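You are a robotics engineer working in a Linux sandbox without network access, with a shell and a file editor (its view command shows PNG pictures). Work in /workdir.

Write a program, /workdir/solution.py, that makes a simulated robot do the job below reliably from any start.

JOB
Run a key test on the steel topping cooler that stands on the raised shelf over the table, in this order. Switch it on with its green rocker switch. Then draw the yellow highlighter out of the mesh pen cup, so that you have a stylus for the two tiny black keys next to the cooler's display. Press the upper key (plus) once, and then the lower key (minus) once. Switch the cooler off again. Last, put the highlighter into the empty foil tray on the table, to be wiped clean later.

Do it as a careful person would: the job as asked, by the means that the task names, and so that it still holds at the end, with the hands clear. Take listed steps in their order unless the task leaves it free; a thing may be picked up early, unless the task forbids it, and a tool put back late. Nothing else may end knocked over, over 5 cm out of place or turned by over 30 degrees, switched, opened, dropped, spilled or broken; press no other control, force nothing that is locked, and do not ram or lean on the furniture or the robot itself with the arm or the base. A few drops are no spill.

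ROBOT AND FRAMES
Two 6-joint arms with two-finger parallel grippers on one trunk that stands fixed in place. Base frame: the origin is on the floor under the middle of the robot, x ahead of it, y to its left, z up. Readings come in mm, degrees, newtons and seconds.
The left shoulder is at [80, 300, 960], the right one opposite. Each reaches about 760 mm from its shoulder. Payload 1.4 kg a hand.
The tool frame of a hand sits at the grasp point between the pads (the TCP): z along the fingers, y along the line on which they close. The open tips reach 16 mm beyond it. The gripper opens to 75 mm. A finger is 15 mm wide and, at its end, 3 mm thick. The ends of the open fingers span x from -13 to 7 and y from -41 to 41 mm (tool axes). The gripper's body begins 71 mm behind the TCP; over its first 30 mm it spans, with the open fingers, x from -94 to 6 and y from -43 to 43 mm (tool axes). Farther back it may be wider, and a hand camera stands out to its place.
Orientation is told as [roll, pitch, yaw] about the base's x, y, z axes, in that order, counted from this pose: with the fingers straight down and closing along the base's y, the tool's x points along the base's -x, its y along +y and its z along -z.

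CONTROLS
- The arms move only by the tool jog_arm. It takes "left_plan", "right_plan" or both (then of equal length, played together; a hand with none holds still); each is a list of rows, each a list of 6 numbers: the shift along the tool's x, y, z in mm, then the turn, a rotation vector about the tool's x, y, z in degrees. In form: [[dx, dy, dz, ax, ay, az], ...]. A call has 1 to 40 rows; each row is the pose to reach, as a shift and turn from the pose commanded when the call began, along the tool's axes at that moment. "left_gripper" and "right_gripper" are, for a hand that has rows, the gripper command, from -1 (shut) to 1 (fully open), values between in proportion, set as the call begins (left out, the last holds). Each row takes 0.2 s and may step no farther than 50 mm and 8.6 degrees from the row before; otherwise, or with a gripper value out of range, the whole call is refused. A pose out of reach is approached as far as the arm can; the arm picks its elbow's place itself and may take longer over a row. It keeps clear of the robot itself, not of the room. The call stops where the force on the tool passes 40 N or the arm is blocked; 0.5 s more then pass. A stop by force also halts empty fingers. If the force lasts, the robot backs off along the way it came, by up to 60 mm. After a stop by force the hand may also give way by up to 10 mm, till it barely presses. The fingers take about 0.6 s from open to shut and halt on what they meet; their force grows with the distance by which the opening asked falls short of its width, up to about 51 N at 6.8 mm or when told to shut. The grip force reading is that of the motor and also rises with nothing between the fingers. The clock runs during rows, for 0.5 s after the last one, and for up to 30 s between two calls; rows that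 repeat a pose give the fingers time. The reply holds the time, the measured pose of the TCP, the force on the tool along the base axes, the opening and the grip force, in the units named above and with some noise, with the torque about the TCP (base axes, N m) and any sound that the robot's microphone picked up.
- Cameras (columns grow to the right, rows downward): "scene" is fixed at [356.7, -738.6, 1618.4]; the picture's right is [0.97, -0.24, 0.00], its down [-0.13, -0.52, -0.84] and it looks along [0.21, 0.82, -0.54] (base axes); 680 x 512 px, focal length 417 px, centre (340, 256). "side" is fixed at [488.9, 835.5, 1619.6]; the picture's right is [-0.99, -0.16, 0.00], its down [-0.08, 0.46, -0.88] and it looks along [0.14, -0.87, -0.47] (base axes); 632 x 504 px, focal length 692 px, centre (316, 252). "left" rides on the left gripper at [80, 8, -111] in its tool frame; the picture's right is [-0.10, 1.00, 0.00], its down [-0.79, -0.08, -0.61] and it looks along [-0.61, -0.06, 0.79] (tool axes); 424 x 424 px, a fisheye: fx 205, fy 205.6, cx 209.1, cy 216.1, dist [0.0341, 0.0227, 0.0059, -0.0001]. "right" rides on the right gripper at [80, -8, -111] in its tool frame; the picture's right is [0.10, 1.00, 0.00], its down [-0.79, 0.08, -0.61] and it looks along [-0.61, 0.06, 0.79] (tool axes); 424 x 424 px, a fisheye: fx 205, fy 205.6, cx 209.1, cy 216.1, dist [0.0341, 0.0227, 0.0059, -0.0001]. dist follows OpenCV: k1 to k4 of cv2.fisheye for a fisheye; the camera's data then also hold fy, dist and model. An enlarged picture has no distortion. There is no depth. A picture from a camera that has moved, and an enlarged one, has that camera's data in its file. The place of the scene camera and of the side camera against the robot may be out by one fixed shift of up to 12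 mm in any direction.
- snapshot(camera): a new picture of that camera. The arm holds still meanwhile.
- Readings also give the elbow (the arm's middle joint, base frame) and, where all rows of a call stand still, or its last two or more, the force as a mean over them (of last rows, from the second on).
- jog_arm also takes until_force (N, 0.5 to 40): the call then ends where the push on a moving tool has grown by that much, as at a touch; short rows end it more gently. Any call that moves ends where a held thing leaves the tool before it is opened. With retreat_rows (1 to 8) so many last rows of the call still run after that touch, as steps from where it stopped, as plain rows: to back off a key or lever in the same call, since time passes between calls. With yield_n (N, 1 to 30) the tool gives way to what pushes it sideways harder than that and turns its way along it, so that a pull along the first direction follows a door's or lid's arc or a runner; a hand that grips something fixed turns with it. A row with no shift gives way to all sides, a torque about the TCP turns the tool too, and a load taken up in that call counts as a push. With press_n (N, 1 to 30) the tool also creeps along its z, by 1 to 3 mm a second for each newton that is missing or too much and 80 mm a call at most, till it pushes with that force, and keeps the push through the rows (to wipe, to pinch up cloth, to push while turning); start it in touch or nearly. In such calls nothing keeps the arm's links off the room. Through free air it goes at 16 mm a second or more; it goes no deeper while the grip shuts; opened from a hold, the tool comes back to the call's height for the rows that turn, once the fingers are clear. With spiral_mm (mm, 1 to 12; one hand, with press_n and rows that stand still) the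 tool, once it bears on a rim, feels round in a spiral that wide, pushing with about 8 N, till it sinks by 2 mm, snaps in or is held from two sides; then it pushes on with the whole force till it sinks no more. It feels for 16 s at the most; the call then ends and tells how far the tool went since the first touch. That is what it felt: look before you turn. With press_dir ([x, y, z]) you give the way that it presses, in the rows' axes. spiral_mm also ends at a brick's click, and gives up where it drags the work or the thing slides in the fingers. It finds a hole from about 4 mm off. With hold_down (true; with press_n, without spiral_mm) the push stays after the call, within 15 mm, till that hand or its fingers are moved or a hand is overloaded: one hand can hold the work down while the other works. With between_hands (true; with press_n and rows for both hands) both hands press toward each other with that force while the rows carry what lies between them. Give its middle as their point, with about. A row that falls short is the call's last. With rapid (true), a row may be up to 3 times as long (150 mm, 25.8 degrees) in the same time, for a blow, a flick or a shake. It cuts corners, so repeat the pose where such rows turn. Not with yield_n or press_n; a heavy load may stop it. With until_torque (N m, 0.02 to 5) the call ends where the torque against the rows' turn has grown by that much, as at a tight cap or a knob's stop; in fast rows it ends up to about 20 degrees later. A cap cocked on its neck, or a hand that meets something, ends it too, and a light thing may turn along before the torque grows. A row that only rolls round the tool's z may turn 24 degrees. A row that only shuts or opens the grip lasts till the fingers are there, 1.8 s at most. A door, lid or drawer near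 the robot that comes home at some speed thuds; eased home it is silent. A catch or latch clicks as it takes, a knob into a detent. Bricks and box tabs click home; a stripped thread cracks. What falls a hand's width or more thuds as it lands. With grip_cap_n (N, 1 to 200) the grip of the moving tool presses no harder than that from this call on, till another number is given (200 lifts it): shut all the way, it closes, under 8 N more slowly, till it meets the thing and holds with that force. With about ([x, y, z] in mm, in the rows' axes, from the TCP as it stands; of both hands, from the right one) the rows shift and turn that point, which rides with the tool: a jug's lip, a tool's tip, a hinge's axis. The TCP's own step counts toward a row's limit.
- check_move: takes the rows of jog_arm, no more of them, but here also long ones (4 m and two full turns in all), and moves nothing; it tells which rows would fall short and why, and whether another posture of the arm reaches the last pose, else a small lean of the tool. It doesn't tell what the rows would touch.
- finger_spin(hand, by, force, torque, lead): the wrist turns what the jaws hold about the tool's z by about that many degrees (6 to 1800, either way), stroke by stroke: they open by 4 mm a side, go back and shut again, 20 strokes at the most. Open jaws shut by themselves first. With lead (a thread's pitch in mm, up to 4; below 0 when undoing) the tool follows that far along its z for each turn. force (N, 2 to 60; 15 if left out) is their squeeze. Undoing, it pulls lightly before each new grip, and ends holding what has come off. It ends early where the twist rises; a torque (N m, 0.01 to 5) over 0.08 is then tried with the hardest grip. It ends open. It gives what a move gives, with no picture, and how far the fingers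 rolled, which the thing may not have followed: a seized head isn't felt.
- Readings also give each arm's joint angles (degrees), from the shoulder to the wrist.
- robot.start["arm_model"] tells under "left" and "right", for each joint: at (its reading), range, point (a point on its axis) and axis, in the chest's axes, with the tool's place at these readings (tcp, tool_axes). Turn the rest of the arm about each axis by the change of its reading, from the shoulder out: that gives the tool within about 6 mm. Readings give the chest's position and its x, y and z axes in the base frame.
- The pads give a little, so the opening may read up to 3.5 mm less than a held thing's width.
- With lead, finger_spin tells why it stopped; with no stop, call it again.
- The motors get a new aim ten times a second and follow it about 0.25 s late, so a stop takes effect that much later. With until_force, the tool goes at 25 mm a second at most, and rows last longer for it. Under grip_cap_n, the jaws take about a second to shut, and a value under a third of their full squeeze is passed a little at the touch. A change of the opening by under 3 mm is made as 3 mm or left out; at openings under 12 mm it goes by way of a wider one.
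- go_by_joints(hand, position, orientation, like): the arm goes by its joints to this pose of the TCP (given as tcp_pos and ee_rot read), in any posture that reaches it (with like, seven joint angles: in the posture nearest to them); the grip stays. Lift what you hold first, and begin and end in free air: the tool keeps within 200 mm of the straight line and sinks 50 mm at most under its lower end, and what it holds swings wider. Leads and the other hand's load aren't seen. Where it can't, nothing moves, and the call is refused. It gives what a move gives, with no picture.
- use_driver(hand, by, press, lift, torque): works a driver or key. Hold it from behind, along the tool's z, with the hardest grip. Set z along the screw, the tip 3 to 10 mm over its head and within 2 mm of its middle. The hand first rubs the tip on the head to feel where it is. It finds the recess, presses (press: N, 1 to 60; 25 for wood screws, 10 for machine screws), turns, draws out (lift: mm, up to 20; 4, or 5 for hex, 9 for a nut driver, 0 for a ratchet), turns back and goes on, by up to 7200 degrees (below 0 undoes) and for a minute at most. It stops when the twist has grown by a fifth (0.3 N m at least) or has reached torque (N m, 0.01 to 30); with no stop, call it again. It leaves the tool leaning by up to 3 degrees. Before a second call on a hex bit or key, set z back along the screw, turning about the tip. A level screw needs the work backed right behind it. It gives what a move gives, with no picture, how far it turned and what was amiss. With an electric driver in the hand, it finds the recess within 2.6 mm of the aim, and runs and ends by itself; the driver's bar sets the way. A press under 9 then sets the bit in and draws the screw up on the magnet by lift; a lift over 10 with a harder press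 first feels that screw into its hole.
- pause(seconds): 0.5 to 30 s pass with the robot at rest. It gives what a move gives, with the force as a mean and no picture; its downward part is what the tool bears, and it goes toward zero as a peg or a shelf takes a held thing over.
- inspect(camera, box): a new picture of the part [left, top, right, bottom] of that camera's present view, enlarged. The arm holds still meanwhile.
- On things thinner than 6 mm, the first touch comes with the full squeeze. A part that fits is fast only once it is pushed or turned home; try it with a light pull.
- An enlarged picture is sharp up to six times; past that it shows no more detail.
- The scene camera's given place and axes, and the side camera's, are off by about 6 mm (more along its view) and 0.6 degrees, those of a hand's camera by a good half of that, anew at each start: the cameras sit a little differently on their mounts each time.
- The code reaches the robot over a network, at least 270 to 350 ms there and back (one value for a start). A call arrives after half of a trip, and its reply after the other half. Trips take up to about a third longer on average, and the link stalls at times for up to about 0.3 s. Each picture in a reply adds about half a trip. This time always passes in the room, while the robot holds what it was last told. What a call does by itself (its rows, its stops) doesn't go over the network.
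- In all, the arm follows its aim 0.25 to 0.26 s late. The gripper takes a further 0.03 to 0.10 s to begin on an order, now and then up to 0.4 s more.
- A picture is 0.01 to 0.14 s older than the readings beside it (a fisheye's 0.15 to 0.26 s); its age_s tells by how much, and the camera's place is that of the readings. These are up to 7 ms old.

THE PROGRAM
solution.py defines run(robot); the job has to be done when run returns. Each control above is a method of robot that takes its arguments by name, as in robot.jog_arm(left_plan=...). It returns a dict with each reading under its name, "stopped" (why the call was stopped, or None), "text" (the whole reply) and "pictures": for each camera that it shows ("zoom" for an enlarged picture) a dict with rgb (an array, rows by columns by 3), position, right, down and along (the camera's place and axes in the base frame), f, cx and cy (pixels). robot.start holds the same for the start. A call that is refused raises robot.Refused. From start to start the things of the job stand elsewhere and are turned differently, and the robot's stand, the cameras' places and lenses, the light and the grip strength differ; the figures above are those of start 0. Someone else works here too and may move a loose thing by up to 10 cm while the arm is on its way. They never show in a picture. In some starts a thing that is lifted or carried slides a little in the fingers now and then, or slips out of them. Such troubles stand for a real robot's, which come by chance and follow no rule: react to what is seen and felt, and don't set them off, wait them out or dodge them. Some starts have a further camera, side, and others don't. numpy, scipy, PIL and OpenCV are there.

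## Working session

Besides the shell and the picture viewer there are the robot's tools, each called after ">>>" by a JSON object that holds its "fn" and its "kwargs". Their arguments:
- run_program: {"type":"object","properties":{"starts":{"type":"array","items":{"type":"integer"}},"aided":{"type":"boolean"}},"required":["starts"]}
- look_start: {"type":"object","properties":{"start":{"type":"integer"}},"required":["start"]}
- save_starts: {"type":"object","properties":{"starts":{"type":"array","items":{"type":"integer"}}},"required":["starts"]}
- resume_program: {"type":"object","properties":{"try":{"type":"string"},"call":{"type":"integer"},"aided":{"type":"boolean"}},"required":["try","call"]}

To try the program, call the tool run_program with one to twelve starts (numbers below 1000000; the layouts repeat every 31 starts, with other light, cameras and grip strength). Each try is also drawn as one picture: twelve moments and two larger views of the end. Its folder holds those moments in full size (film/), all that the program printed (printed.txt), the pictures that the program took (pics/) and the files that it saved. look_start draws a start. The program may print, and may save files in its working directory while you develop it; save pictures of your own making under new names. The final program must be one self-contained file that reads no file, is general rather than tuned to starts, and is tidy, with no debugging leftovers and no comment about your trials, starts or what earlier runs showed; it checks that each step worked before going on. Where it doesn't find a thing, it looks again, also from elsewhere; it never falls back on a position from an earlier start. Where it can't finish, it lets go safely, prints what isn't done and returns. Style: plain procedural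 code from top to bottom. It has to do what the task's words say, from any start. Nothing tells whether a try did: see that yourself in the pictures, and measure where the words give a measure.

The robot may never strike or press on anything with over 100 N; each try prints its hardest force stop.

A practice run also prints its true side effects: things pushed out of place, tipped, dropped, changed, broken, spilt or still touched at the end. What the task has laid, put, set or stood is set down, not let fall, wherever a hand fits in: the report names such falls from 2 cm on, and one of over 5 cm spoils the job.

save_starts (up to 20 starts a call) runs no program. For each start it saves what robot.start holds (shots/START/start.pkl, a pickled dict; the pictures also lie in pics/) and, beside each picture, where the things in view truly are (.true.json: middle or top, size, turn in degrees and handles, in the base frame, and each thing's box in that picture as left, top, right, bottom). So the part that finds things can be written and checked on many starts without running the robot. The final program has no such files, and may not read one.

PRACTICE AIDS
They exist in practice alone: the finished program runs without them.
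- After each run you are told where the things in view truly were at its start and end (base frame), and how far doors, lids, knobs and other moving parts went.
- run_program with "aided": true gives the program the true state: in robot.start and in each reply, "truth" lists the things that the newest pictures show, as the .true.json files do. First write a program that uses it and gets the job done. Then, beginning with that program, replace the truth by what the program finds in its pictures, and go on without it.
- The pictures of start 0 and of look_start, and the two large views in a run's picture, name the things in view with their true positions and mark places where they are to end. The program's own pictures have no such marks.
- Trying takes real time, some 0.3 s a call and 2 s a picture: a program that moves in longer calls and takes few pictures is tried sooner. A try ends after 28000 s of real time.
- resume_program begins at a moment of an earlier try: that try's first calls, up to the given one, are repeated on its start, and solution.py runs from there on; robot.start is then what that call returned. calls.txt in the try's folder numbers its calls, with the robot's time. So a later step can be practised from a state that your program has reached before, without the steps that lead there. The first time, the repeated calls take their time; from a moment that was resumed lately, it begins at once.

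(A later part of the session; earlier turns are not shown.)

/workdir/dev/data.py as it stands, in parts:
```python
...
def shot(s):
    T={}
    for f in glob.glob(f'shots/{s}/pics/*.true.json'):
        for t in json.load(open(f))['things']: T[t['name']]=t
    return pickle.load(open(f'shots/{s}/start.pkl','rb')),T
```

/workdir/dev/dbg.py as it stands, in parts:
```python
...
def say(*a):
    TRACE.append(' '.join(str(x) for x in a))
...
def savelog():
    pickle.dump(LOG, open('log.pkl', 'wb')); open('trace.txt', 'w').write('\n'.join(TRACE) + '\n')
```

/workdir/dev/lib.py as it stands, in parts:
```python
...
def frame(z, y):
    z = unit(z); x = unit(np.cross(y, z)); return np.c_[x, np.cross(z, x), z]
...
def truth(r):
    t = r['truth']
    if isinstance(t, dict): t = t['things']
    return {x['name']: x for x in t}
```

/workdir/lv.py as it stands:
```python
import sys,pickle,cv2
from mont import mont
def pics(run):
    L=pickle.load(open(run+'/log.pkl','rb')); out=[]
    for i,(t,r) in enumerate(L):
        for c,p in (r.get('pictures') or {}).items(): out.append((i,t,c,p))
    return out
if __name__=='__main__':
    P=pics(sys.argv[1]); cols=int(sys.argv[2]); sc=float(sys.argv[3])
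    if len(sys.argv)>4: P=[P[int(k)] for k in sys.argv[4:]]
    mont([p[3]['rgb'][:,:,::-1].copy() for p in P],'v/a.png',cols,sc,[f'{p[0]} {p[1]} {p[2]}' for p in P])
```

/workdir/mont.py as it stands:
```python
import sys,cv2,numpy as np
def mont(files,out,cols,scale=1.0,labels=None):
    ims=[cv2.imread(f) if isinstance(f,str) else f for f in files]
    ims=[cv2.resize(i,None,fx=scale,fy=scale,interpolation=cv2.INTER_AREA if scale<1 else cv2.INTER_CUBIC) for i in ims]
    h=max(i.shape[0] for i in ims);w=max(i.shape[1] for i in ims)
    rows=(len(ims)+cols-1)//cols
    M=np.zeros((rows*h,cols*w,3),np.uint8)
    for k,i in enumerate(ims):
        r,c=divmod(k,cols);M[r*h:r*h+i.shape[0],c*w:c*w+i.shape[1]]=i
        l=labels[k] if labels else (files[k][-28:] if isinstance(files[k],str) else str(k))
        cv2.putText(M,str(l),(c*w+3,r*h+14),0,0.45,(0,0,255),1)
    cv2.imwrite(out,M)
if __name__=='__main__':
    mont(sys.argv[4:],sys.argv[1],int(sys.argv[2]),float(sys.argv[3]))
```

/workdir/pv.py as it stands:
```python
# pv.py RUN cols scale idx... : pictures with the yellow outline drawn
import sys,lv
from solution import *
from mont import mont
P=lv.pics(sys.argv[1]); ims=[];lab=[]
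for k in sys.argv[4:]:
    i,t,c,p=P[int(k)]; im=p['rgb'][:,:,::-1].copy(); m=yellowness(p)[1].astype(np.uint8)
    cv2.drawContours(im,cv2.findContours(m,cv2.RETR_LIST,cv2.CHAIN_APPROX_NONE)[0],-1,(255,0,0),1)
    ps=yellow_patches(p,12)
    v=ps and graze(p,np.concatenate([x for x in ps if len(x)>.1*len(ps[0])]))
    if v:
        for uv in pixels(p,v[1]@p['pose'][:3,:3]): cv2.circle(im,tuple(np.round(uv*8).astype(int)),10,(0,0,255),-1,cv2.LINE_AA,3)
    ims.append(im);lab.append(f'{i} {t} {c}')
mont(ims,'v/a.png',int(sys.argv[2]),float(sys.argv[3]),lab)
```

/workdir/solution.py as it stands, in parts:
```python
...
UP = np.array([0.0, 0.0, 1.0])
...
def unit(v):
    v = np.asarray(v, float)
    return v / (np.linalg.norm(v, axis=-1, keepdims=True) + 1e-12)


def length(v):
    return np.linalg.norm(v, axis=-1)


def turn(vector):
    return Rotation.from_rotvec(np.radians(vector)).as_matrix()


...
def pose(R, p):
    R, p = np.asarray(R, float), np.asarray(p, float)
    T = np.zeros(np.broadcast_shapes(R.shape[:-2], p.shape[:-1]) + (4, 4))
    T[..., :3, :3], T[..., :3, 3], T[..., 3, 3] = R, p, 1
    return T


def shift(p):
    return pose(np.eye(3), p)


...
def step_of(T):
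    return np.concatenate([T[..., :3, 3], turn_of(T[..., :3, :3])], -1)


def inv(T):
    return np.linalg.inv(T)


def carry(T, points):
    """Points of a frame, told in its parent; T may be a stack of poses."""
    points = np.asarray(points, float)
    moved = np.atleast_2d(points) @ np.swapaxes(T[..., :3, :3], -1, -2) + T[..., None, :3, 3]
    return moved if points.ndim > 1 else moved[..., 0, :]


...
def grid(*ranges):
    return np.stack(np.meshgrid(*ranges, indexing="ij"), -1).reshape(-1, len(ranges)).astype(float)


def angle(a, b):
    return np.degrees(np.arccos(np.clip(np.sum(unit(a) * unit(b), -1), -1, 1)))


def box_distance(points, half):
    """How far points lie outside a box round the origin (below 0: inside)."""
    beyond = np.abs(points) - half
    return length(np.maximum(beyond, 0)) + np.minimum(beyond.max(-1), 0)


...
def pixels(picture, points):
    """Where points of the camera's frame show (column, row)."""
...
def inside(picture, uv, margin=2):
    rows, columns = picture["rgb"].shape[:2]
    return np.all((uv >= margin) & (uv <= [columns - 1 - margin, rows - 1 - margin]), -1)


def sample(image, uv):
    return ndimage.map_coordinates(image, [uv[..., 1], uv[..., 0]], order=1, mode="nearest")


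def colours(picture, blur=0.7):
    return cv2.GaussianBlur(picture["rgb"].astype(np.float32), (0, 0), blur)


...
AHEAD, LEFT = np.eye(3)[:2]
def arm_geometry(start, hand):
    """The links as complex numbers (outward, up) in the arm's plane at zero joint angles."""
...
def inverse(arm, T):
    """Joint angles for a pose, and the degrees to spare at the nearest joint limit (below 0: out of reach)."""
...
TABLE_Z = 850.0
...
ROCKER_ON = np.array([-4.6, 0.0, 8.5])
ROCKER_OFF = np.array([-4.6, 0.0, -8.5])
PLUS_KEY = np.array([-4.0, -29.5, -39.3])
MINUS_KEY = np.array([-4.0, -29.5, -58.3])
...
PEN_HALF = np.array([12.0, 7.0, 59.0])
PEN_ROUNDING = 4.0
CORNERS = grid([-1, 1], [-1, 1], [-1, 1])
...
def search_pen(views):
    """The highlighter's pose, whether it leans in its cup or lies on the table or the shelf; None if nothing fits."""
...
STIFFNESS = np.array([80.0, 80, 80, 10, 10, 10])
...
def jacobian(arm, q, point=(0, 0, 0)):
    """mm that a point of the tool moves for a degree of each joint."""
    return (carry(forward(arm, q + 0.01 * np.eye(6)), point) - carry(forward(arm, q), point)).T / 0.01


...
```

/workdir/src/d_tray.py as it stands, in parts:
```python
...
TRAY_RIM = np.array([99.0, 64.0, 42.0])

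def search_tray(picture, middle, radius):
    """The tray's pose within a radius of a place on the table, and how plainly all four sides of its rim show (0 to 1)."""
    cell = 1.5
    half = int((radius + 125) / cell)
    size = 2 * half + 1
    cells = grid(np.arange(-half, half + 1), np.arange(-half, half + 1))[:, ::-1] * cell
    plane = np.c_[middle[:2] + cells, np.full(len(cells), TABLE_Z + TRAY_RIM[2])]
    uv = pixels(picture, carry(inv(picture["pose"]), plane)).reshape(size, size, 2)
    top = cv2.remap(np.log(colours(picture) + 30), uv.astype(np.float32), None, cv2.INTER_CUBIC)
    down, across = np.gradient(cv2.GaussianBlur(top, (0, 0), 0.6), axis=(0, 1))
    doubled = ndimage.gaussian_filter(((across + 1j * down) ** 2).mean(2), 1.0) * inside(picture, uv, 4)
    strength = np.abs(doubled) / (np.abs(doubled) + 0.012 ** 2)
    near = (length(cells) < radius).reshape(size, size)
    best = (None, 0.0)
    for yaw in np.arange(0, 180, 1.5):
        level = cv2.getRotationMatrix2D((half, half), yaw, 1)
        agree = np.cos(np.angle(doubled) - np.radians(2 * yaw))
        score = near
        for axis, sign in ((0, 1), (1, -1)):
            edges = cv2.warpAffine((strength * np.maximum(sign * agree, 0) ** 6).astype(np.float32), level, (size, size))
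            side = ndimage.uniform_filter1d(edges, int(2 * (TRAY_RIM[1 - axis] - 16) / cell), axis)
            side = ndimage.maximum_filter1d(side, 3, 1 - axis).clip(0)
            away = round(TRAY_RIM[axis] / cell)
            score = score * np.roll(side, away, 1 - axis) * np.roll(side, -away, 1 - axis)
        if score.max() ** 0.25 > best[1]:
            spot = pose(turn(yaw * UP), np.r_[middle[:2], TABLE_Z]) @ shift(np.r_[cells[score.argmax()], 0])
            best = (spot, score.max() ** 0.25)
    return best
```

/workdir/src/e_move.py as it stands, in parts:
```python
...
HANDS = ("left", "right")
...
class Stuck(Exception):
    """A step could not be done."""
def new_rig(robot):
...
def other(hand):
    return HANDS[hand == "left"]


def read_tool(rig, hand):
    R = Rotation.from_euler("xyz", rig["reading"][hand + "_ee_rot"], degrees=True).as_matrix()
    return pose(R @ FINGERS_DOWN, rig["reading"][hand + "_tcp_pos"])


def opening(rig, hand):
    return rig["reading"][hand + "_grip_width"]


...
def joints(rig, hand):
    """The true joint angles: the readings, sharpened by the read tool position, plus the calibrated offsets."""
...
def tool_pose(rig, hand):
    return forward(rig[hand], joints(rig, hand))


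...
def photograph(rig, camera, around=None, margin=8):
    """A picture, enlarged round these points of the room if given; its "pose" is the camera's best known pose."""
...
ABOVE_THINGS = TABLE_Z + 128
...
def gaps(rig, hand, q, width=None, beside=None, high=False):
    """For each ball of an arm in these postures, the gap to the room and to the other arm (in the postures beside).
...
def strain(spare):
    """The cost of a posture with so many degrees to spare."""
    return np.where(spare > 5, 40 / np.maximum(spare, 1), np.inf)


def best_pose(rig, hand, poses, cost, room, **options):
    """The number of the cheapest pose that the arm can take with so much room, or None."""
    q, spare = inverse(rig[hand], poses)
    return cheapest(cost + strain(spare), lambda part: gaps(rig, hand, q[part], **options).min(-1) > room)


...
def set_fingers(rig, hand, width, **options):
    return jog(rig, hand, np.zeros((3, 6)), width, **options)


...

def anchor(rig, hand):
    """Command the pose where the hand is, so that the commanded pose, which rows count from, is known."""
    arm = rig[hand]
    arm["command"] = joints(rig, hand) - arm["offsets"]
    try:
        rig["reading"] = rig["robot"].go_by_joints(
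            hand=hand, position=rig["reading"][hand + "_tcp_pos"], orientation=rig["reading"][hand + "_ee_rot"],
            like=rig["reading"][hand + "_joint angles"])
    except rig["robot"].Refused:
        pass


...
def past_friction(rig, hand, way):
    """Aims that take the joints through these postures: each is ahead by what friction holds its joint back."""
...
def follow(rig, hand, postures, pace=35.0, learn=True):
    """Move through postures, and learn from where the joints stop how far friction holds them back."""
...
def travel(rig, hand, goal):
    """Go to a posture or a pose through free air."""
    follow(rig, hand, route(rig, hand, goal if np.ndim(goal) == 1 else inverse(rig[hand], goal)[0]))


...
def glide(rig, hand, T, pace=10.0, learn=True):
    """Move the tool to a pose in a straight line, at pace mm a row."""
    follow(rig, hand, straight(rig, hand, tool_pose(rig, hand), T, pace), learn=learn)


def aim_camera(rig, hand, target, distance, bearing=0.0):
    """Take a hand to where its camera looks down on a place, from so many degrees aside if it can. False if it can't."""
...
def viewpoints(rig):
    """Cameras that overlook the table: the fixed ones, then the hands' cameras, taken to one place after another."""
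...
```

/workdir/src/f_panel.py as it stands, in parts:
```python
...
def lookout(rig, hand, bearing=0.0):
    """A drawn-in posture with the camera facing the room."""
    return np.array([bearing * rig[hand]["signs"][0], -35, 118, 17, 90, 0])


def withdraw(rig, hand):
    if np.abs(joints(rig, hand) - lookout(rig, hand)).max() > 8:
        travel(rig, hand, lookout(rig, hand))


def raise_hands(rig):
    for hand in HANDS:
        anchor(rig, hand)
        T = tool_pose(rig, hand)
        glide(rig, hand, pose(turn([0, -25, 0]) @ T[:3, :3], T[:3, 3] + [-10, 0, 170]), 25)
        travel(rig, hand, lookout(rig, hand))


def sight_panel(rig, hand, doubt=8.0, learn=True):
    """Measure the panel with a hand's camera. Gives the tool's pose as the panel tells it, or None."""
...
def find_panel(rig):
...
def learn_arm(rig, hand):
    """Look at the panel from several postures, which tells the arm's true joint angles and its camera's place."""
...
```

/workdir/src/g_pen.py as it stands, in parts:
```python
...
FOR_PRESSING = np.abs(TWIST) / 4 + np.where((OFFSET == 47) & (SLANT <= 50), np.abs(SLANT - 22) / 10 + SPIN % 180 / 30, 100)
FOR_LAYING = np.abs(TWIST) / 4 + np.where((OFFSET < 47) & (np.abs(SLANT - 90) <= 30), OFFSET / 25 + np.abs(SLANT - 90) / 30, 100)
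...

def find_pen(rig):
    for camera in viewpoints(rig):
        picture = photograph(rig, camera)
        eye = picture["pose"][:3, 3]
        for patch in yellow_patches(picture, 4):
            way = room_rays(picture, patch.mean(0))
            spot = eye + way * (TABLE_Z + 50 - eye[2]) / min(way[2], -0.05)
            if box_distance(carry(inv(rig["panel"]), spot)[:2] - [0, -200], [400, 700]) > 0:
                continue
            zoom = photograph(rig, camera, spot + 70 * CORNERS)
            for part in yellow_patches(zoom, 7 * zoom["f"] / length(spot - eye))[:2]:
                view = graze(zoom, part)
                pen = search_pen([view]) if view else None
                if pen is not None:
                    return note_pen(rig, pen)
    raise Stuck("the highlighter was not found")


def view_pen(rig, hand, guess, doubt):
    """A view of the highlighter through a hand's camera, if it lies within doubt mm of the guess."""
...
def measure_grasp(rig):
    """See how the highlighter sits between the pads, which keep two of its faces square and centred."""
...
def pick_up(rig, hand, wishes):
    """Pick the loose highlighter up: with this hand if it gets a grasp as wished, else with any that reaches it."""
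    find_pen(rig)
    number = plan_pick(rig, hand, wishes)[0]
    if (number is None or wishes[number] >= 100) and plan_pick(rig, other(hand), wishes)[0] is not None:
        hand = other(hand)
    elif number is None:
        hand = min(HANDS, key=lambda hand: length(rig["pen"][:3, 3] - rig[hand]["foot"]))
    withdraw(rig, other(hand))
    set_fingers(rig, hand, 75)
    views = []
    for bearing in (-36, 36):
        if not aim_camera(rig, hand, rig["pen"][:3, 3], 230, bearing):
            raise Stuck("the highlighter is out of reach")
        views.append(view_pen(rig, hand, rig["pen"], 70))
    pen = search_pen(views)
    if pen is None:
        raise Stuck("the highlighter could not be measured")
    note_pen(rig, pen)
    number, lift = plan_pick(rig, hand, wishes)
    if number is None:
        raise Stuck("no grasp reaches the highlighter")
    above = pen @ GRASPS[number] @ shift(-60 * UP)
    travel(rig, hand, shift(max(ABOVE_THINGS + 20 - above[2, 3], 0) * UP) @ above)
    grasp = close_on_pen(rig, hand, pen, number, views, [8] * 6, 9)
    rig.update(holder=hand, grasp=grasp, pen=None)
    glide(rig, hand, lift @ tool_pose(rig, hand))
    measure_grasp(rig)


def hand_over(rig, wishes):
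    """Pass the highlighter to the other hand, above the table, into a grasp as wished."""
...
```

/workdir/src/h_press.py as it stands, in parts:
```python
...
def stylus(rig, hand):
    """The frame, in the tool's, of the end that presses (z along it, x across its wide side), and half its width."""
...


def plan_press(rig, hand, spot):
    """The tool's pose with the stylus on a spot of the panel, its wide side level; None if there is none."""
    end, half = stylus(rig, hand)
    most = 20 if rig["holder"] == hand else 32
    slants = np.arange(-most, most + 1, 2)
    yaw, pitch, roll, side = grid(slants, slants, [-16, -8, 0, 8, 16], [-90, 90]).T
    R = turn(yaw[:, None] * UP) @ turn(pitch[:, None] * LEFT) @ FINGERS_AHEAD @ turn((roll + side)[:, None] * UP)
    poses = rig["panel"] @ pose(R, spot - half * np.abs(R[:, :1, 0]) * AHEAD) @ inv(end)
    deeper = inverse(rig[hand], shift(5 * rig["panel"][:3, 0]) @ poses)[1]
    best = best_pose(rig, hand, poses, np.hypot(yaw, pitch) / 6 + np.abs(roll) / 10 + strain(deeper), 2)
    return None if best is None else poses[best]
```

```bash
cd /workdir
grep -n -A400 'pic 24 ' runs/009_start5/trace.txt | cut -d- -f2- | cut -c1-175 | awk 'NR<36'; echo ...; tail -28 runs/009_start5/trace.txt | cut -c1-175; python3 lv.py runs/009_start5 5 0.55 $(grep 'scene press' runs/009_start5/trace.txt | awk '{print $2}')
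```

```text
53:  pic 24 scene find_pen<pick_up
    fit_pen 1 [ 0.3 -0.5 -1.6 -1.1  0.7  4.6] 2.9 1.00 [556.8   2.5 912.4] tilt 18
    fit_pen 1 [-1.6  0.9  0.2 -4.4  8.  14.2] 16.1 1.00 [571.2 -58.5 863.6] tilt 97
    fit_pen 1 [-1.4  3.5  2.9 -8.4 -3.4  1.2] 3.9 1.00 [572.3 -61.6 860.5] tilt 82
  fingers left 75 -> 74.9
  [123s] left travel<aim_camera<pick_up q [ 22.  34.  56.  50.  61. -30.] miss [ 1.6  0.7 -1. ] spring [  18  117 -160  146  -47  -31]
  pic 25 left view_pen<pick_up
  [126s] left travel<aim_camera<pick_up q [ 41.  36.  52.  52. 120.  31.] miss [-0.9  0.1 -0.3] spring [ 15  95 -93  50  38  24]
  pic 26 left view_pen<pick_up
    fit_pen 2 [ 1.2 -4.1  1.3 -3.   0.7 10.2] 35.5 0.81 [553.7 -24.5 914.9] tilt 18
    fit_pen 2 [ -1.1   6.5  14.9 -15.3  -5.4 -18. ] 107.7 0.22 [549.8 -24.1 920. ] tilt 19
    fit_pen 2 [  9.6 -16.    4.1   4.   14.1  22.1] 209.0 0.07 [516.8  26.5 966.6] tilt 91
  [130s] left travel<pick_up q [ 46.  28.  80.  25. 128.  30.] miss [ 0.4 -0.4 -4. ] spring [  15 -100   76  -96   29  -42]
  fingers left 32.0 -> 31.7
  [133s] left glide<close_on_pen<pick_up q [ 46.  28.  81.  24. 128.  30.] miss [ 0.6  0.1 -1.1] spring [-17 -83  40 -40 -49 -20]
  pic 27 left view_pen<close_on_pen<pick_up
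    fit_pen 3 [-1.1  0.1  2.2  0.   0.1  0. ] 46.2 0.76 [554.1 -24.6 917.3] tilt 18
  [136s] left glide<close_on_pen<pick_up q [ 44.  32.  78.  21. 127.  28.] miss [ 0.7 -2.2  1.6] spring [-24  74 -34 -82 -27 -42]
  pic 28 left view_pen<close_on_pen<pick_up
    fit_pen 3 [-0.2 -2.2 -1.4 -0.1 -0.1  0. ] 53.5 0.76 [554.7 -22.4 916.1] tilt 18
  [139s] left glide<close_on_pen<pick_up q [ 42.  37.  74.  19. 125.  26.] miss [ 1.1 -0.4 -0.3] spring [-17  71 -63 -31 -31 -26]
  pic 29 left view_pen<close_on_pen<pick_up
    fit_pen 3 [-2.   0.2 -2.6 -0.1 -0.2 -0.3] 61.0 0.81 [557.4 -22.6 914.3] tilt 18
  fingers left 0 -> 13.3
  [145s] left glide<pick_up q [ 43.  37.  49.  44. 126.  27.] miss [-0.5  1.  -1.5] spring [ 24  70 -57  28  54  43]
  pic 30 left view_pen<measure_grasp<pick_up
    fit_pen 1 [-1.9 -0.2  0.1 -0.3  0.  -0.1] 3.4 0.98 [ 543.5  -22.3 1024.3] tilt 17
    grasp [31.   0.2 39.6] slant -139.5 ends [-7.4 -0.  -5.3] [69.3  0.5 84.4] w 13.3
  [151s] left travel<press q [ -2.   7.  99. -15.  50. -90.] miss [ 0.1 -0.3 -2.5] spring [-21 -83  18 -34 -30 -73]
  pic 31 left view_pen<measure_grasp<look
    fit_pen 1 [ 5.9 -0.5 -0.9 -0.1  1.9 -0.1] 10.8 0.91 [ 645.9  248.4 1211.4] tilt 89
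    grasp [36.   0.5 36.4] slant -141.5 ends [-0.7  0.4 -9.7] [72.8  0.6 82.5] w 13.0
  pic 32 left sight_panel<look<press
  [155s] left glide<press q [ -1.  10.  94. -14.  51. -90.] miss [ 1.   1.4 -2.7] spring [ 29  58 -49 -17  22 -10]
  pic 33 left view_pen<measure_grasp<look
...
  [249s] left glide<press q [ -6.  12.  91. -22.  45. -78.] miss [ 0.2 -0.4 -2.1] spring [ 12 -93  28 -54  22   7]
  [250s] left glide<press q [ -6.  13.  90. -21.  45. -78.] miss [ 0.2  0.8 -1.1] spring [ 13  48 -95  37  12 -46]
!!! [253s] left ['heard: click'] None command<press
  [257s] left glide<press q [ -6.  12.  91. -22.  45. -78.] miss [-0.8 -1.5 -0.6] spring [  3 -78  22 -67  -1  -5]
  [259s] left glide<press q [ -6.   6.  99. -23.  45. -78.] miss [-0.9  0.3  0. ] spring [-14 -59   9 -82 -11 -38]
  fingers right 50 -> 50.0
  [266s] left travel<hand_over q [ 26.  13. 109. -35.  80.   5.] miss [-0.1 -0.1  1.9] spring [  7  57  13 -39  15  33]
  [269s] right travel<hand_over q [ 19.  13. 115. -36.  51. -57.] miss [ 0.5 -0.4 -2.9] spring [ 21  45 -56 -51 -12 -42]
  pic 69 left view_pen<measure_grasp<hand_over
    fit_pen 1 [-2.6 -0.1  2.9 -0.4 -5.6 -0.1] 6.8 0.93 [ 576.9    3.6 1083.1] tilt 51
    grasp [32.9  0.1 35.9] slant -136.6 ends [-7.7 -0.4 -7. ] [73.4  0.5 78.7] w 13.0
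  fingers right 50.0 -> 50.0
  [273s] right glide<close_on_pen<hand_over q [ 19.  13. 115. -36.  51. -51.] miss [ 0.8 -0.8 -2.3] spring [-14 -77 -68 -19  -6  29]
  pic 70 right view_pen<close_on_pen<hand_over
    fit_pen 1 [ 7.  -7.1  1.6 -1.1 -0.   0. ] 15.4 0.91 [ 576.3   12.4 1078.3] tilt 50
  [276s] right glide<close_on_pen<hand_over q [ 22.  18. 109. -38.  53. -50.] miss [-1.2  0.4 -0. ] spring [ 15  65 -88  -4  26  16]
  pic 71 right view_pen<close_on_pen<hand_over
    fit_pen 1 [ 1.7 -0.7  1.7 -0.5 -0.   0. ] 16.5 0.86 [ 574.8   14.4 1078. ] tilt 50
  [279s] right glide<close_on_pen<hand_over q [ 25.  24. 102. -36.  56. -50.] miss [-0.8  0.7  2.2] spring [  2  87 -73  14  -2  22]
  pic 72 right view_pen<close_on_pen<hand_over
    fit_pen 1 [-0.4 -1.8  0.2  2.8  0.3  0. ] 23.4 0.82 [ 575.9   15.9 1078.3] tilt 51
  fingers right 0 -> 23.0
  fingers left 50 -> 50.0
  [286s] left glide<hand_over q [ 24.   1. 123. -38.  79.   5.] miss [ 0.9 -0.6  2.4] spring [-23 -79  46 -37 -35  26]
  [289s] left travel<withdraw<hand_over q [ -0. -35. 118.  17.  90.   0.] miss [-2.3  0.4  5. ] spring [-44   1 -93  62 -44 -23]
  pic 73 right view_pen<measure_grasp<hand_over
    fit_pen 1 [ 0.   2.  -0.2 -2.3 -0.2  0. ] 15.2 0.88 [ 575.7   13.2 1078.9] tilt 50
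    grasp [2.  0.  8.3] slant -84.5 ends [-56.7  -0.2  14. ] [60.7  0.2  2.6] w 23.0
```

View /workdir/v/a.png

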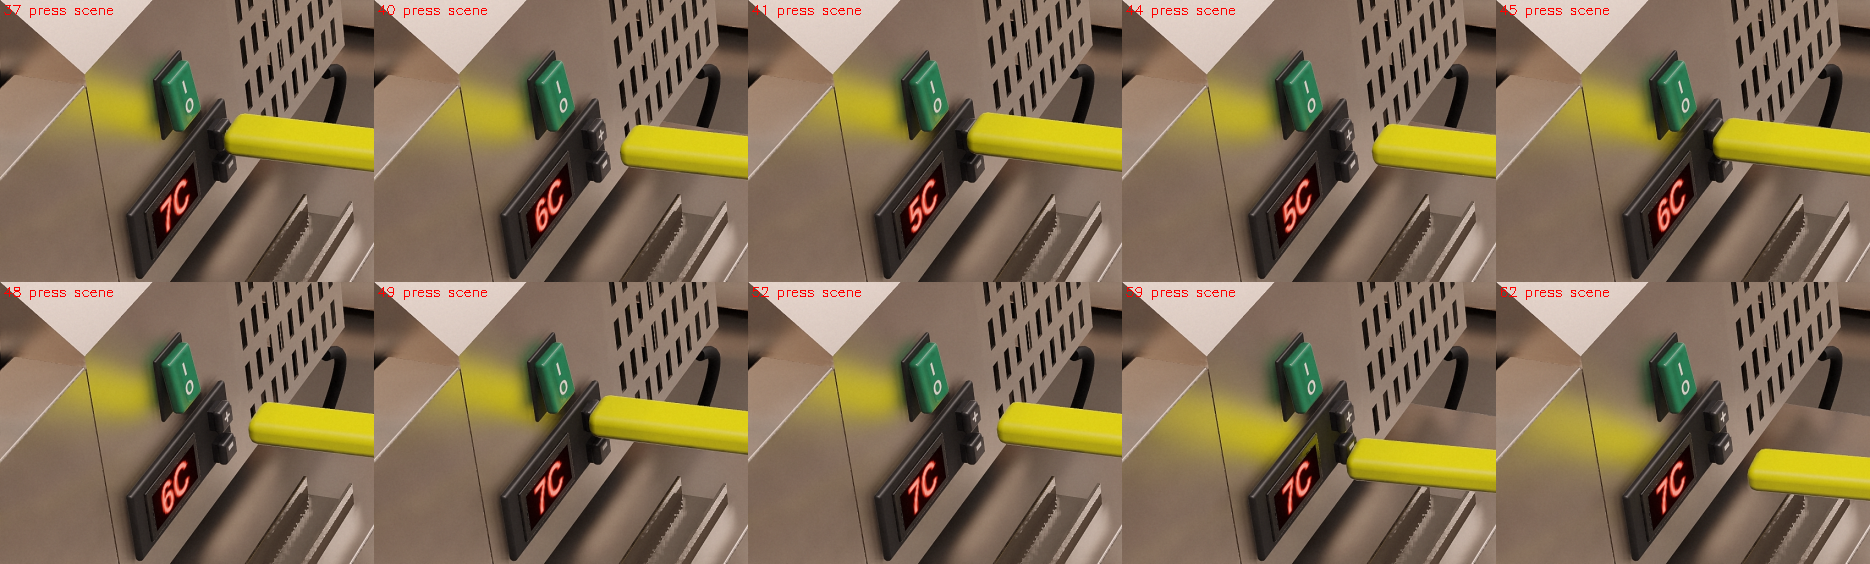

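View /workdir/runs/009_start5/film.png

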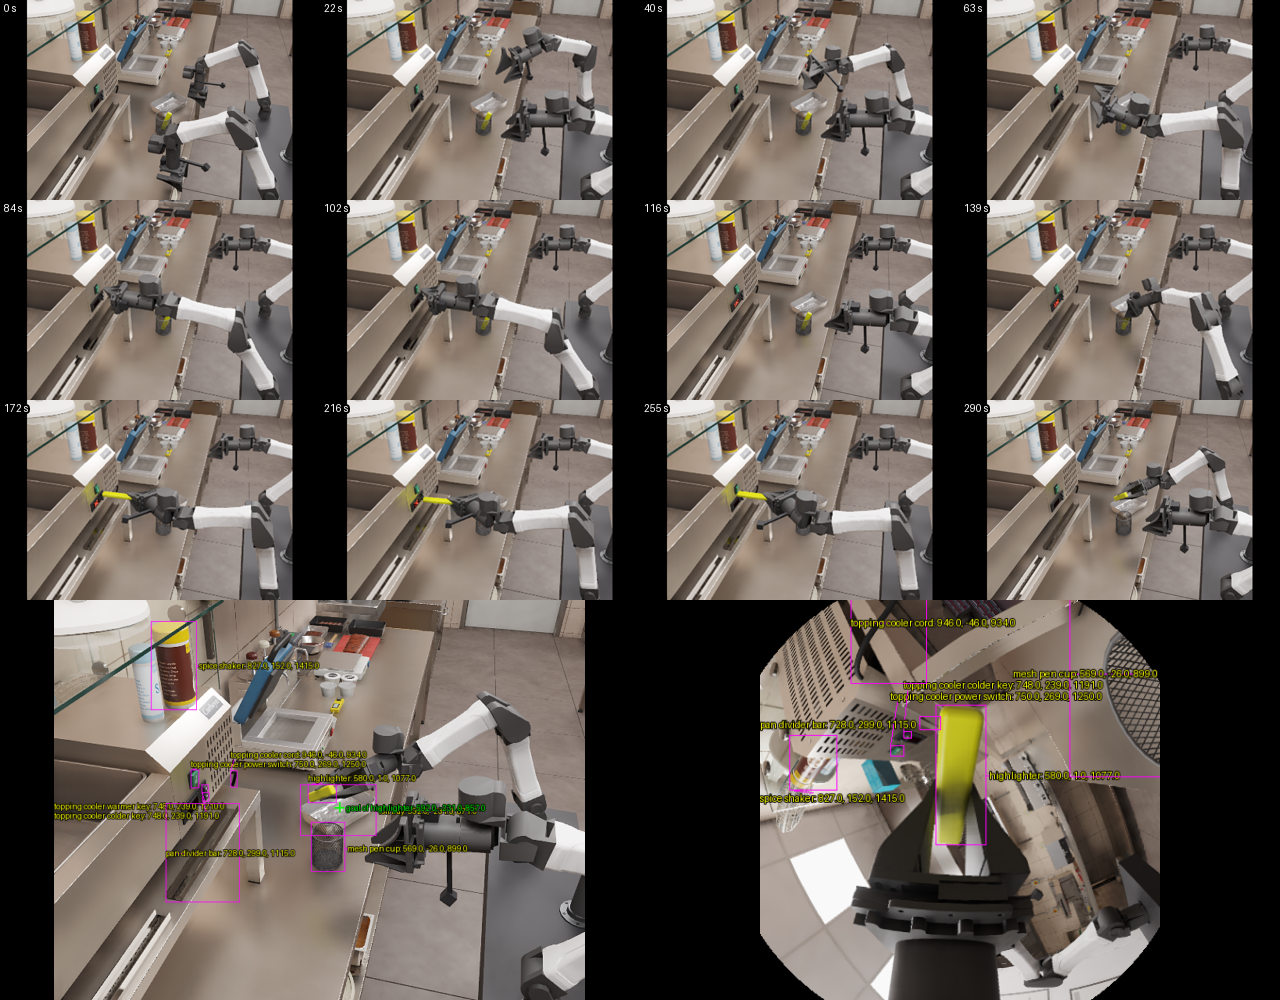

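```bash
cd /workdir && python3 - <<'E'
import cv2,glob
from mont import mont
fs=sorted(glob.glob('runs/009_start5/film/*'))
print(cv2.imread(fs[10]).shape)
mont([cv2.imread(f)[190:300,120:300] for f in fs[8:11]],'v/a.png',3,3.5)
from solution import *
import dev.data as D
arm=arm_geometry(D.shot(5)[0],'left')
for q,tip in (([-1.6, 39.4, 42. ,  8.6, 90.8, 90.],[1,0,16]),([ -1.7,  14.7,  89.2, -13.6,  50.1, -89.9],[73,0,82]),([ -5.7,  14.9,  88. , -21. ,  45.6, -78.5],[73,0,82]),([-3,10,95,-15,70,-90],[40,0,98])):
    J=np.degrees(jacobian(arm,np.array(q),tip))/1000; C=J@np.diag(1/STIFFNESS)@J.T*1000
    print('C n',C[:,0]*10,'K n',np.linalg.inv(C)[:,0]*10,'tau/10N',J[0]*10)
E
```

```text
(400, 640, 3)
C n [ 13.8   9.2 -30.5] K n [14.7 -1.4  2.9] tau/10N [-0.2  3.   1.   0.   0.4 -0. ]
C n [ 12.1  20.9 -19.9] K n [14.3 -2.3  1.2] tau/10N [-0.5  2.5 -0.  -0.   0.6 -0. ]
C n [ 14.8  20.3 -32. ] K n [14.7 -2.4  2.2] tau/10N [-0.2  2.8  0.3  0.2  0.6  0. ]
C n [  8.2  -2.4 -20.2] K n [15.8  0.3  1.4] tau/10N [ 0.2  2.5 -0.1 -0.  -0.  -0. ]
```

View /workdir/v/a.png

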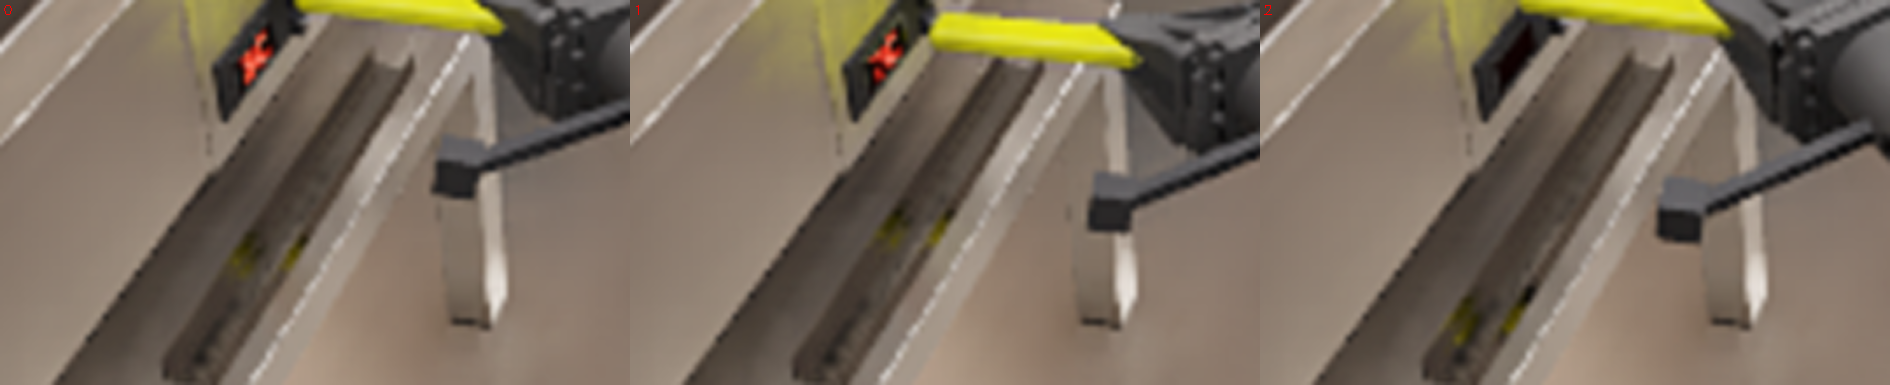

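```bash
cd /workdir && python3 - <<'E'
s=open('src/d_tray.py').read()
s=s[:s.index('def search_tray')]+'''def search_tray(picture, frame, spread):
    """The tray's pose, up to spread (x, y) from a frame on the table, and how plainly its rim shows (0 to 1)."""
    cell = 1.5
    half = int((length(spread) + 125) / cell)
    size = 2 * half + 1
    cells = grid([0], np.arange(-half, half + 1), np.arange(-half, half + 1))[:, ::-1] * cell
    uv = pixels(picture, carry(inv(picture["pose"]) @ frame, cells + TRAY_RIM * UP)).reshape(size, size, 2)
    top = cv2.remap(np.log(colours(picture) + 30), uv.astype(np.float32), None, cv2.INTER_CUBIC)
    down, across = np.gradient(cv2.GaussianBlur(top, (0, 0), 0.6), axis=(0, 1))
    doubled = ndimage.gaussian_filter(((across + 1j * down) ** 2).mean(2), 1.0) * inside(picture, uv, 4)
    strength, heading = np.abs(doubled) / (np.abs(doubled) + 0.012 ** 2), np.angle(doubled)
    allowed = (box_distance(cells[:, :2], spread) < 0).reshape(size, size).astype(np.float32)
    best = (frame, 0.0)
    for yaw in np.arange(0, 180, 1.5):
        level = cv2.getRotationMatrix2D((half, half), yaw, 1)
        agree = np.cos(heading - np.float32(np.radians(2 * yaw)))
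        score = cv2.warpAffine(allowed, level, (size, size))
        for axis, sign in ((0, 1), (1, -1)):
            edges = cv2.warpAffine(strength * cv2.pow(np.maximum(sign * agree, 0), 6), level, (size, size))
            side = ndimage.uniform_filter1d(edges, int(2 * (TRAY_RIM[1 - axis] - 16) / cell), axis)
            side = ndimage.maximum_filter1d(side, 3, 1 - axis).clip(0)
            away = round(TRAY_RIM[axis] / cell)
            score = score * np.roll(side, away, 1 - axis) * np.roll(side, -away, 1 - axis)
        if score.max() ** 0.25 > best[1]:
            best = (frame @ pose(turn(yaw * UP), [0, 0, 0]) @ shift(cells[score.argmax()]), score.max() ** 0.25)
    return best

'''
open('src/d_tray.py','w').write(s)

s=open('src/h_press.py').read()
s=s.replace("shift(5 * rig","shift(3 * rig")+'''
def push_joints(arm, q, point, move):
    """The joints' turns that move a point of the tool so far, or else press it that way with the least strain."""
    J = jacobian(arm, q, point)
    return (J / STIFFNESS).T @ np.linalg.solve((J / STIFFNESS) @ J.T + 0.005 * np.eye(3), move)


def press(rig, hand, spot):
    """Bring the stylus to a spot of the panel by eye, and press ever harder till it clicks. True if it went home."""
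    arm, inward = rig[hand], rig["panel"][:3, 0]
    T = plan_press(rig, hand, spot)
    if T is None:
        raise Stuck("the panel is out of reach")
    planned = T @ stylus(rig, hand)[0]
    travel(rig, hand, shift(-45 * inward) @ T)
    for gap in (16, 5, 5, 5, 5, None):
        if rig["holder"]:
            measure_grasp(rig)
        end, seen = stylus(rig, hand)[0], sight_panel(rig, hand, learn=False)
        if seen is None:
            raise Stuck("the panel is hidden")
        miss = (planned - seen @ end)[:3, 3]
        if np.all(np.abs(miss @ rig["panel"][:3, :3]) < [9, 4, 2]):
            break
        if gap is None:
            raise Stuck("the stylus doesn't come to its place")
        if gap > 10:
            glide(rig, hand, tool_pose(rig, hand) @ inv(seen) @ shift(-gap * inward) @ planned @ inv(end), 5)
        else:
            follow(rig, hand, [joints(rig, hand) + push_joints(arm, joints(rig, hand), end[:3, 3], miss - gap * inward)], 8)
    ready, before = joints(rig, hand), tool_pose(rig, hand)

    def stroke(depth):
        return past_friction(rig, hand, [ready, ready + push_joints(arm, ready, end[:3, 3], miss + depth * inward)])

    rig["heard"] = ""
    command(rig, hand, stroke(3), 8)
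    for depth in (7, 10, 13, 16, 19, 22):
        command(rig, hand, stroke(depth)[-1:], 4)
        drift = (((tool_pose(rig, hand) - before) @ end)[:3, 3] - miss) @ rig["panel"][:3, :3]
        on_spot = np.all(np.abs(drift) < [11, 9, 5])
        if "click" in rig["heard"] or not on_spot:
            break
    command(rig, hand, stroke(depth + 2 * on_spot)[-1:] + stroke(0)[-1:], 4)
    glide(rig, hand, shift(-40 * inward) @ before, 6)
    return "click" in rig["heard"] or on_spot


def display_lit(rig, hand):
    window = carry(rig["panel"], grid([0], np.arange(-4, 46), np.arange(-60, -37)))
    picture = photograph(rig, hand, window)
    uv = pixels(picture, carry(inv(picture["pose"]), window))
    red, green, _ = (sample(channel, uv) for channel in np.moveaxis(colours(picture), 2, 0))
    return np.mean((red > 1.4 * green) & (red > green + 55)) > 0.03


def take_stylus(rig, spot=PLUS_KEY):
    """Get the highlighter into the hand nearer the panel, held so that it can press a spot."""
    hand = nearer_hand(rig, rig["panel"])
    if not rig["holder"]:
        find_pen(rig)
        pick_up(rig, hand, FOR_PRESSING)
    for _ in range(3):
        if rig["holder"] == hand and stylus(rig, hand)[0][2, 3] > 55 and plan_press(rig, hand, spot) is not None:
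            return withdraw(rig, other(hand))
        hand_over(rig, FOR_PRESSING)
    raise Stuck("the highlighter can't be held for pressing")


def switch(rig, on):
    """Flip the rocker: with the shut fingers if the hand is empty and reaches it, else with the highlighter."""
    hand, spot = nearer_hand(rig, rig["panel"]), ROCKER_ON if on else ROCKER_OFF
    if not rig["holder"]:
        set_fingers(rig, hand, 0)
    if rig["holder"] or rig["setbacks"] >= 3 or plan_press(rig, hand, spot) is None:
        take_stylus(rig, spot)
    press(rig, hand, spot)
    if display_lit(rig, hand) != on:
        raise Stuck("the rocker didn't flip")


def press_key(rig, key):
    """Press a key once, aiming a little away from its neighbour."""
    spot = key + 2 * unit(2 * key - PLUS_KEY - MINUS_KEY)
    if "click" not in rig["heard"]:
        take_stylus(rig, spot)
        if not press(rig, rig["holder"], spot):
            raise Stuck("the highlighter slid off the key")

'''
open('src/h_press.py','w').write(s)

s=open('src/g_pen.py').read()
s=s.replace('''    find_pen(rig)
    number = plan_pick''','''    number = plan_pick''').replace('''min(HANDS, key=lambda hand: length(rig["pen"][:3, 3] - rig[hand]["foot"]))''','nearer_hand(rig, rig["pen"])')
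open('src/g_pen.py','w').write(s)
s=open('src/e_move.py').read()
s=s.replace('''def read_tool(''','''def nearer_hand(rig, frame):
    return min(HANDS, key=lambda hand: length(frame[:3, 3] - rig[hand]["foot"]))


def read_tool(''')
open('src/e_move.py','w').write(s)

open('src/i_tray.py','w').write('''
# ---------------------------------------------------------------- laying the highlighter down

def on_table(rig, x, y):
    """A frame on the table top at this place of the panel's frame."""
    return rig["panel"] @ shift([x, y, TABLE_Z - rig["panel"][2, 3]])


def sight_tray(rig, camera, guess, doubt, least=0.62):
    """Measure the tray, up to doubt mm from a guess. False if it isn't there."""
    picture = photograph(rig, camera, carry(guess, CORNERS * (TRAY_RIM + [doubt, doubt, 0])))
    tray, plain = search_tray(picture, guess, [doubt, doubt])
    if plain > least:
        rig["tray"] = tray
    return plain > least


def find_tray(rig):
    for camera in viewpoints(rig):
        guess, _ = search_tray(photograph(rig, camera), on_table(rig, -110, -380), [190, 380])
        if sight_tray(rig, camera, guess, 40):
            return
    raise Stuck("the tray was not found")


def plan_laying(rig, frame, spread, steepest):
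    """The tool's pose that rests the held highlighter on a level floor, within spread (x, y) of a frame; or None."""
    count, random = 60000, rig["random"]
    yaw, face = random.uniform(0, 360, (count, 1)), random.integers(0, 4, (count, 1))
    tilt, rock = random.uniform(-1, 1, (2, count, 1)) ** 3 * [[[steepest]], [[35]]]
    R = turn(yaw * UP) @ turn((90 + tilt) * LEFT) @ turn((90 * face + rock) * UP)
    extent = np.abs(R) @ (PEN_HALF - PEN_ROUNDING) + PEN_ROUNDING
    aside = random.uniform(-1, 1, (count, 2)) * (spread - extent[:, :2])
    poses = frame @ pose(R, np.c_[aside, extent[:, 2]]) @ inv(rig["grasp"])
    margin = (spread - extent[:, :2] - np.abs(aside)).min(1)
    cost = (np.abs(tilt) / 4 + np.abs(rock) / 12)[:, 0] + np.where(margin > 0, -np.minimum(margin, 20) / 10, np.inf)
    cost += strain(inverse(rig[rig["holder"]], shift(70 * UP) @ poses)[1])
    best = best_pose(rig, rig["holder"], poses, cost, 5, width=opening(rig, rig["holder"]) + 14)
    return None if best is None else poses[best]


def hover(rig, hand, T):
    """Travel to a place above a pose, clear of all loose things, drawn in as far as the arm's reach asks."""
    inward = np.arange(0, 200, 5.0)
    poses = shift(140 * UP + inward[:, None] * unit((rig[hand]["foot"] - T[:3, 3]) * [1, 1, 0])) @ T
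    best = best_pose(rig, hand, poses, inward / 10, 5)
    if best is None:
        raise Stuck("there is no room above the place")
    travel(rig, hand, poses[best])


def set_down(rig, T):
    """Lower the highlighter till it rests at this pose of the tool, let go and lift the hand off."""
    hand, start = rig["holder"], tool_pose(rig, rig["holder"])
    glide(rig, hand, shift(60 * UP) @ T)
    glide(rig, hand, shift(-8 * UP) @ T, 5, learn=False)
    set_fingers(rig, hand, opening(rig, hand) + 14)
    rig["holder"] = None
    glide(rig, hand, shift(60 * UP) @ T, 7)
    glide(rig, hand, start)
    rig["pen"] = T @ rig["grasp"]


def lies_in_tray(rig):
    """Look at the loose highlighter and the tray together."""
    hand = nearer_hand(rig, rig["tray"])
    if length((rig["pen"] - rig["tray"])[:3, 3]) > 150 or not aim_camera(rig, hand, rig["tray"][:3, 3], 320):
        return False
    pen = search_pen([view_pen(rig, hand, rig["pen"], 60)])
    if pen is None or not sight_tray(rig, hand, rig["tray"], 60):
        raise Stuck("the highlighter and the tray can't both be seen")
    return np.all(np.abs(carry(inv(rig["tray"]) @ pen, grid([0], [0], [-57, 57]))) < TRAY_RIM - 2)


def put_in_tray(rig):
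    if rig["setbacks"]:
        find_tray(rig)
    hand = nearer_hand(rig, rig["tray"])
    if not rig["holder"]:
        find_pen(rig)
        if lies_in_tray(rig):
            return
        pick_up(rig, hand, FOR_LAYING)

    def plan():
        return plan_laying(rig, rig["tray"], TRAY_FLOOR, 12)

    looker = hand if rig["holder"] != hand else rig["holder"]
    if not (aim_camera(rig, looker, rig["tray"][:3, 3], 340) and sight_tray(rig, looker, rig["tray"], 110)):
        raise Stuck("the tray isn't where it was")
    for _ in range(2):
        if plan() is None:
            hand_over(rig, FOR_PRESSING if rig["holder"] == hand else FOR_LAYING)
    withdraw(rig, other(rig["holder"]))
    T = plan()
    if T is None:
        raise Stuck("the tray is out of reach")
    hover(rig, rig["holder"], T)
    place = inv(rig["tray"]) @ T @ rig["grasp"]
    measure_grasp(rig)
    if not sight_tray(rig, rig["holder"], rig["tray"], 25, 0.45):
        raise Stuck("the tray isn't where it was")
    set_down(rig, rig["tray"] @ place @ inv(rig["grasp"]))
    if not lies_in_tray(rig):
        raise Stuck("the highlighter doesn't lie in the tray")

''')
s=open('src/d_tray.py').read()
s=s.replace('''42.0])
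''','''42.0])
TRAY_FLOOR = np.array([80.0, 45.0])
''').replace("np.arange(0, 180, 1.5)","np.arange(-90, 90, 1.5)")
open('src/d_tray.py','w').write(s)

open('src/z_run.py','w').write('''
# ---------------------------------------------------------------- the job

def get_ready(rig):
    """Find the cooler, the highlighter and the tray, and calibrate both arms on the cooler's panel."""
    raise_hands(rig)
    find_panel(rig)
    first = nearer_hand(rig, rig["panel"])
    for hand in (first, other(first)):
        withdraw(rig, other(hand))
        learn_arm(rig, hand)
    clear_hands(rig)
    find_pen(rig)
    find_tray(rig)


def clear_hands(rig):
    for hand in HANDS:
        withdraw(rig, hand)


def back_off(rig):
    """After a setback, draw each hand back from what it is near, and take the empty ones out of the way."""
    for hand in sorted(HANDS, key=lambda hand: hand == rig["holder"]):
        if gaps(rig, hand, joints(rig, hand)).min() < 30:
            glide(rig, hand, tool_pose(rig, hand) @ shift(-60 * UP))
        if hand != rig["holder"]:
            withdraw(rig, hand)


def let_go(rig):
    """Set a held highlighter down on a free part of the table."""
    if rig["holder"]:
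        T = plan_laying(rig, on_table(rig, -190, -300), np.array([90, 400]), 50)
        if T is None:
            raise Stuck("there is no place to set the highlighter down")
        hand = rig["holder"]
        hover(rig, hand, T)
        set_down(rig, T)
    clear_hands(rig)


def attempt(rig, action, *arguments):
    """Do a step, starting it anew after a setback. False if it fails again and again."""
    rig["heard"] = ""
    for rig["setbacks"] in range(8):
        try:
            if rig["setbacks"]:
                back_off(rig)
            action(rig, *arguments)
            return True
        except (Stuck, rig["robot"].Refused) as trouble:
            print("Setback:", trouble)
    return False


def run(robot):
    rig = new_rig(robot)
    steps = [("find the things", get_ready), ("switch the cooler on", switch, True),
             ("draw the highlighter", take_stylus), ("press plus", press_key, PLUS_KEY),
             ("press minus", press_key, MINUS_KEY), ("switch the cooler off", switch, False),
             ("put the highlighter into the tray", put_in_tray), ("take the hands away", clear_hands)]
    while steps and attempt(rig, *steps[0][1:]):
        steps.pop(0)
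    if steps:
        attempt(rig, let_go)
        print("Not done:", ", ".join(entry[0] for entry in steps))
''')
s=open('src/f_panel.py').read()
s=s.replace('''        anchor(rig, hand)
        T = tool_pose(rig, hand)
        glide(rig, hand, pose(turn([0, -25, 0]) @ T[:3, :3], T[:3, 3] + [-10, 0, 170]), 25)
        travel(rig, hand, lookout(rig, hand))
''','''        anchor(rig, hand)
    for hand in HANDS:
        T = tool_pose(rig, hand)
        if T[2, 3] < ABOVE_THINGS:
            glide(rig, hand, pose(turn([0, -25, 0]) @ T[:3, :3], T[:3, 3] + [-10, 0, 170]), 25)
        withdraw(rig, hand)
''')
open('src/f_panel.py','w').write(s)
E
cat > mk.sh <<'E'
#!/bin/bash
# ./mk.sh  -> dev build (with logging);  ./mk.sh final -> clean build
if [ "$1" = final ]; then cat src/*.py > solution.py; else cat src/*.py dev/dbg.py "$@" > solution.py; fi
E
cat >> dev/dbg.py <<'E'
_search_tray = search_tray
def search_tray(p, frame, spread):
    r = _search_tray(p, frame, spread); say('    tray', step_of(r[0])[[0, 1, 5]], 'moved', step_of(inv(frame) @ r[0])[[0, 1, 5]], '%.2f' % r[1]); return r
_command = command
def command(rig, hand, aims, *a):
    _command(rig, hand, aims, *a); f = sys._getframe(1)
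    if f.f_code.co_name == 'press':
        L = f.f_locals; say('    stroke', L.get('depth'), 'miss', L['miss'] @ rig['panel'][:3, :3], 'drift', (((tool_pose(rig, hand) - L['before']) @ L['end'])[:3, 3] - L['miss']) @ rig['panel'][:3, :3])
_attempt = attempt
def attempt(rig, action, *a):
    say('=====', action.__name__, *a); r = _attempt(rig, action, *a)
    if action is get_ready: say('panel', step_of(rig['panel']), len(rig['sights']), [(rig[h]['offsets'], rig[h]['mount_error'], len(rig[h]['fingertips'])) for h in HANDS])
    return r
_print = print
def print(*a, **k):
    say('#####', *a); _print(*a, **k)
_run = run
def run(robot):
    try: _run(robot)
    finally: savelog()
E
./mk.sh; python3 -m pyflakes solution.py 2>&1 | head
```

```text
python3.13: No module named pyflakes
```

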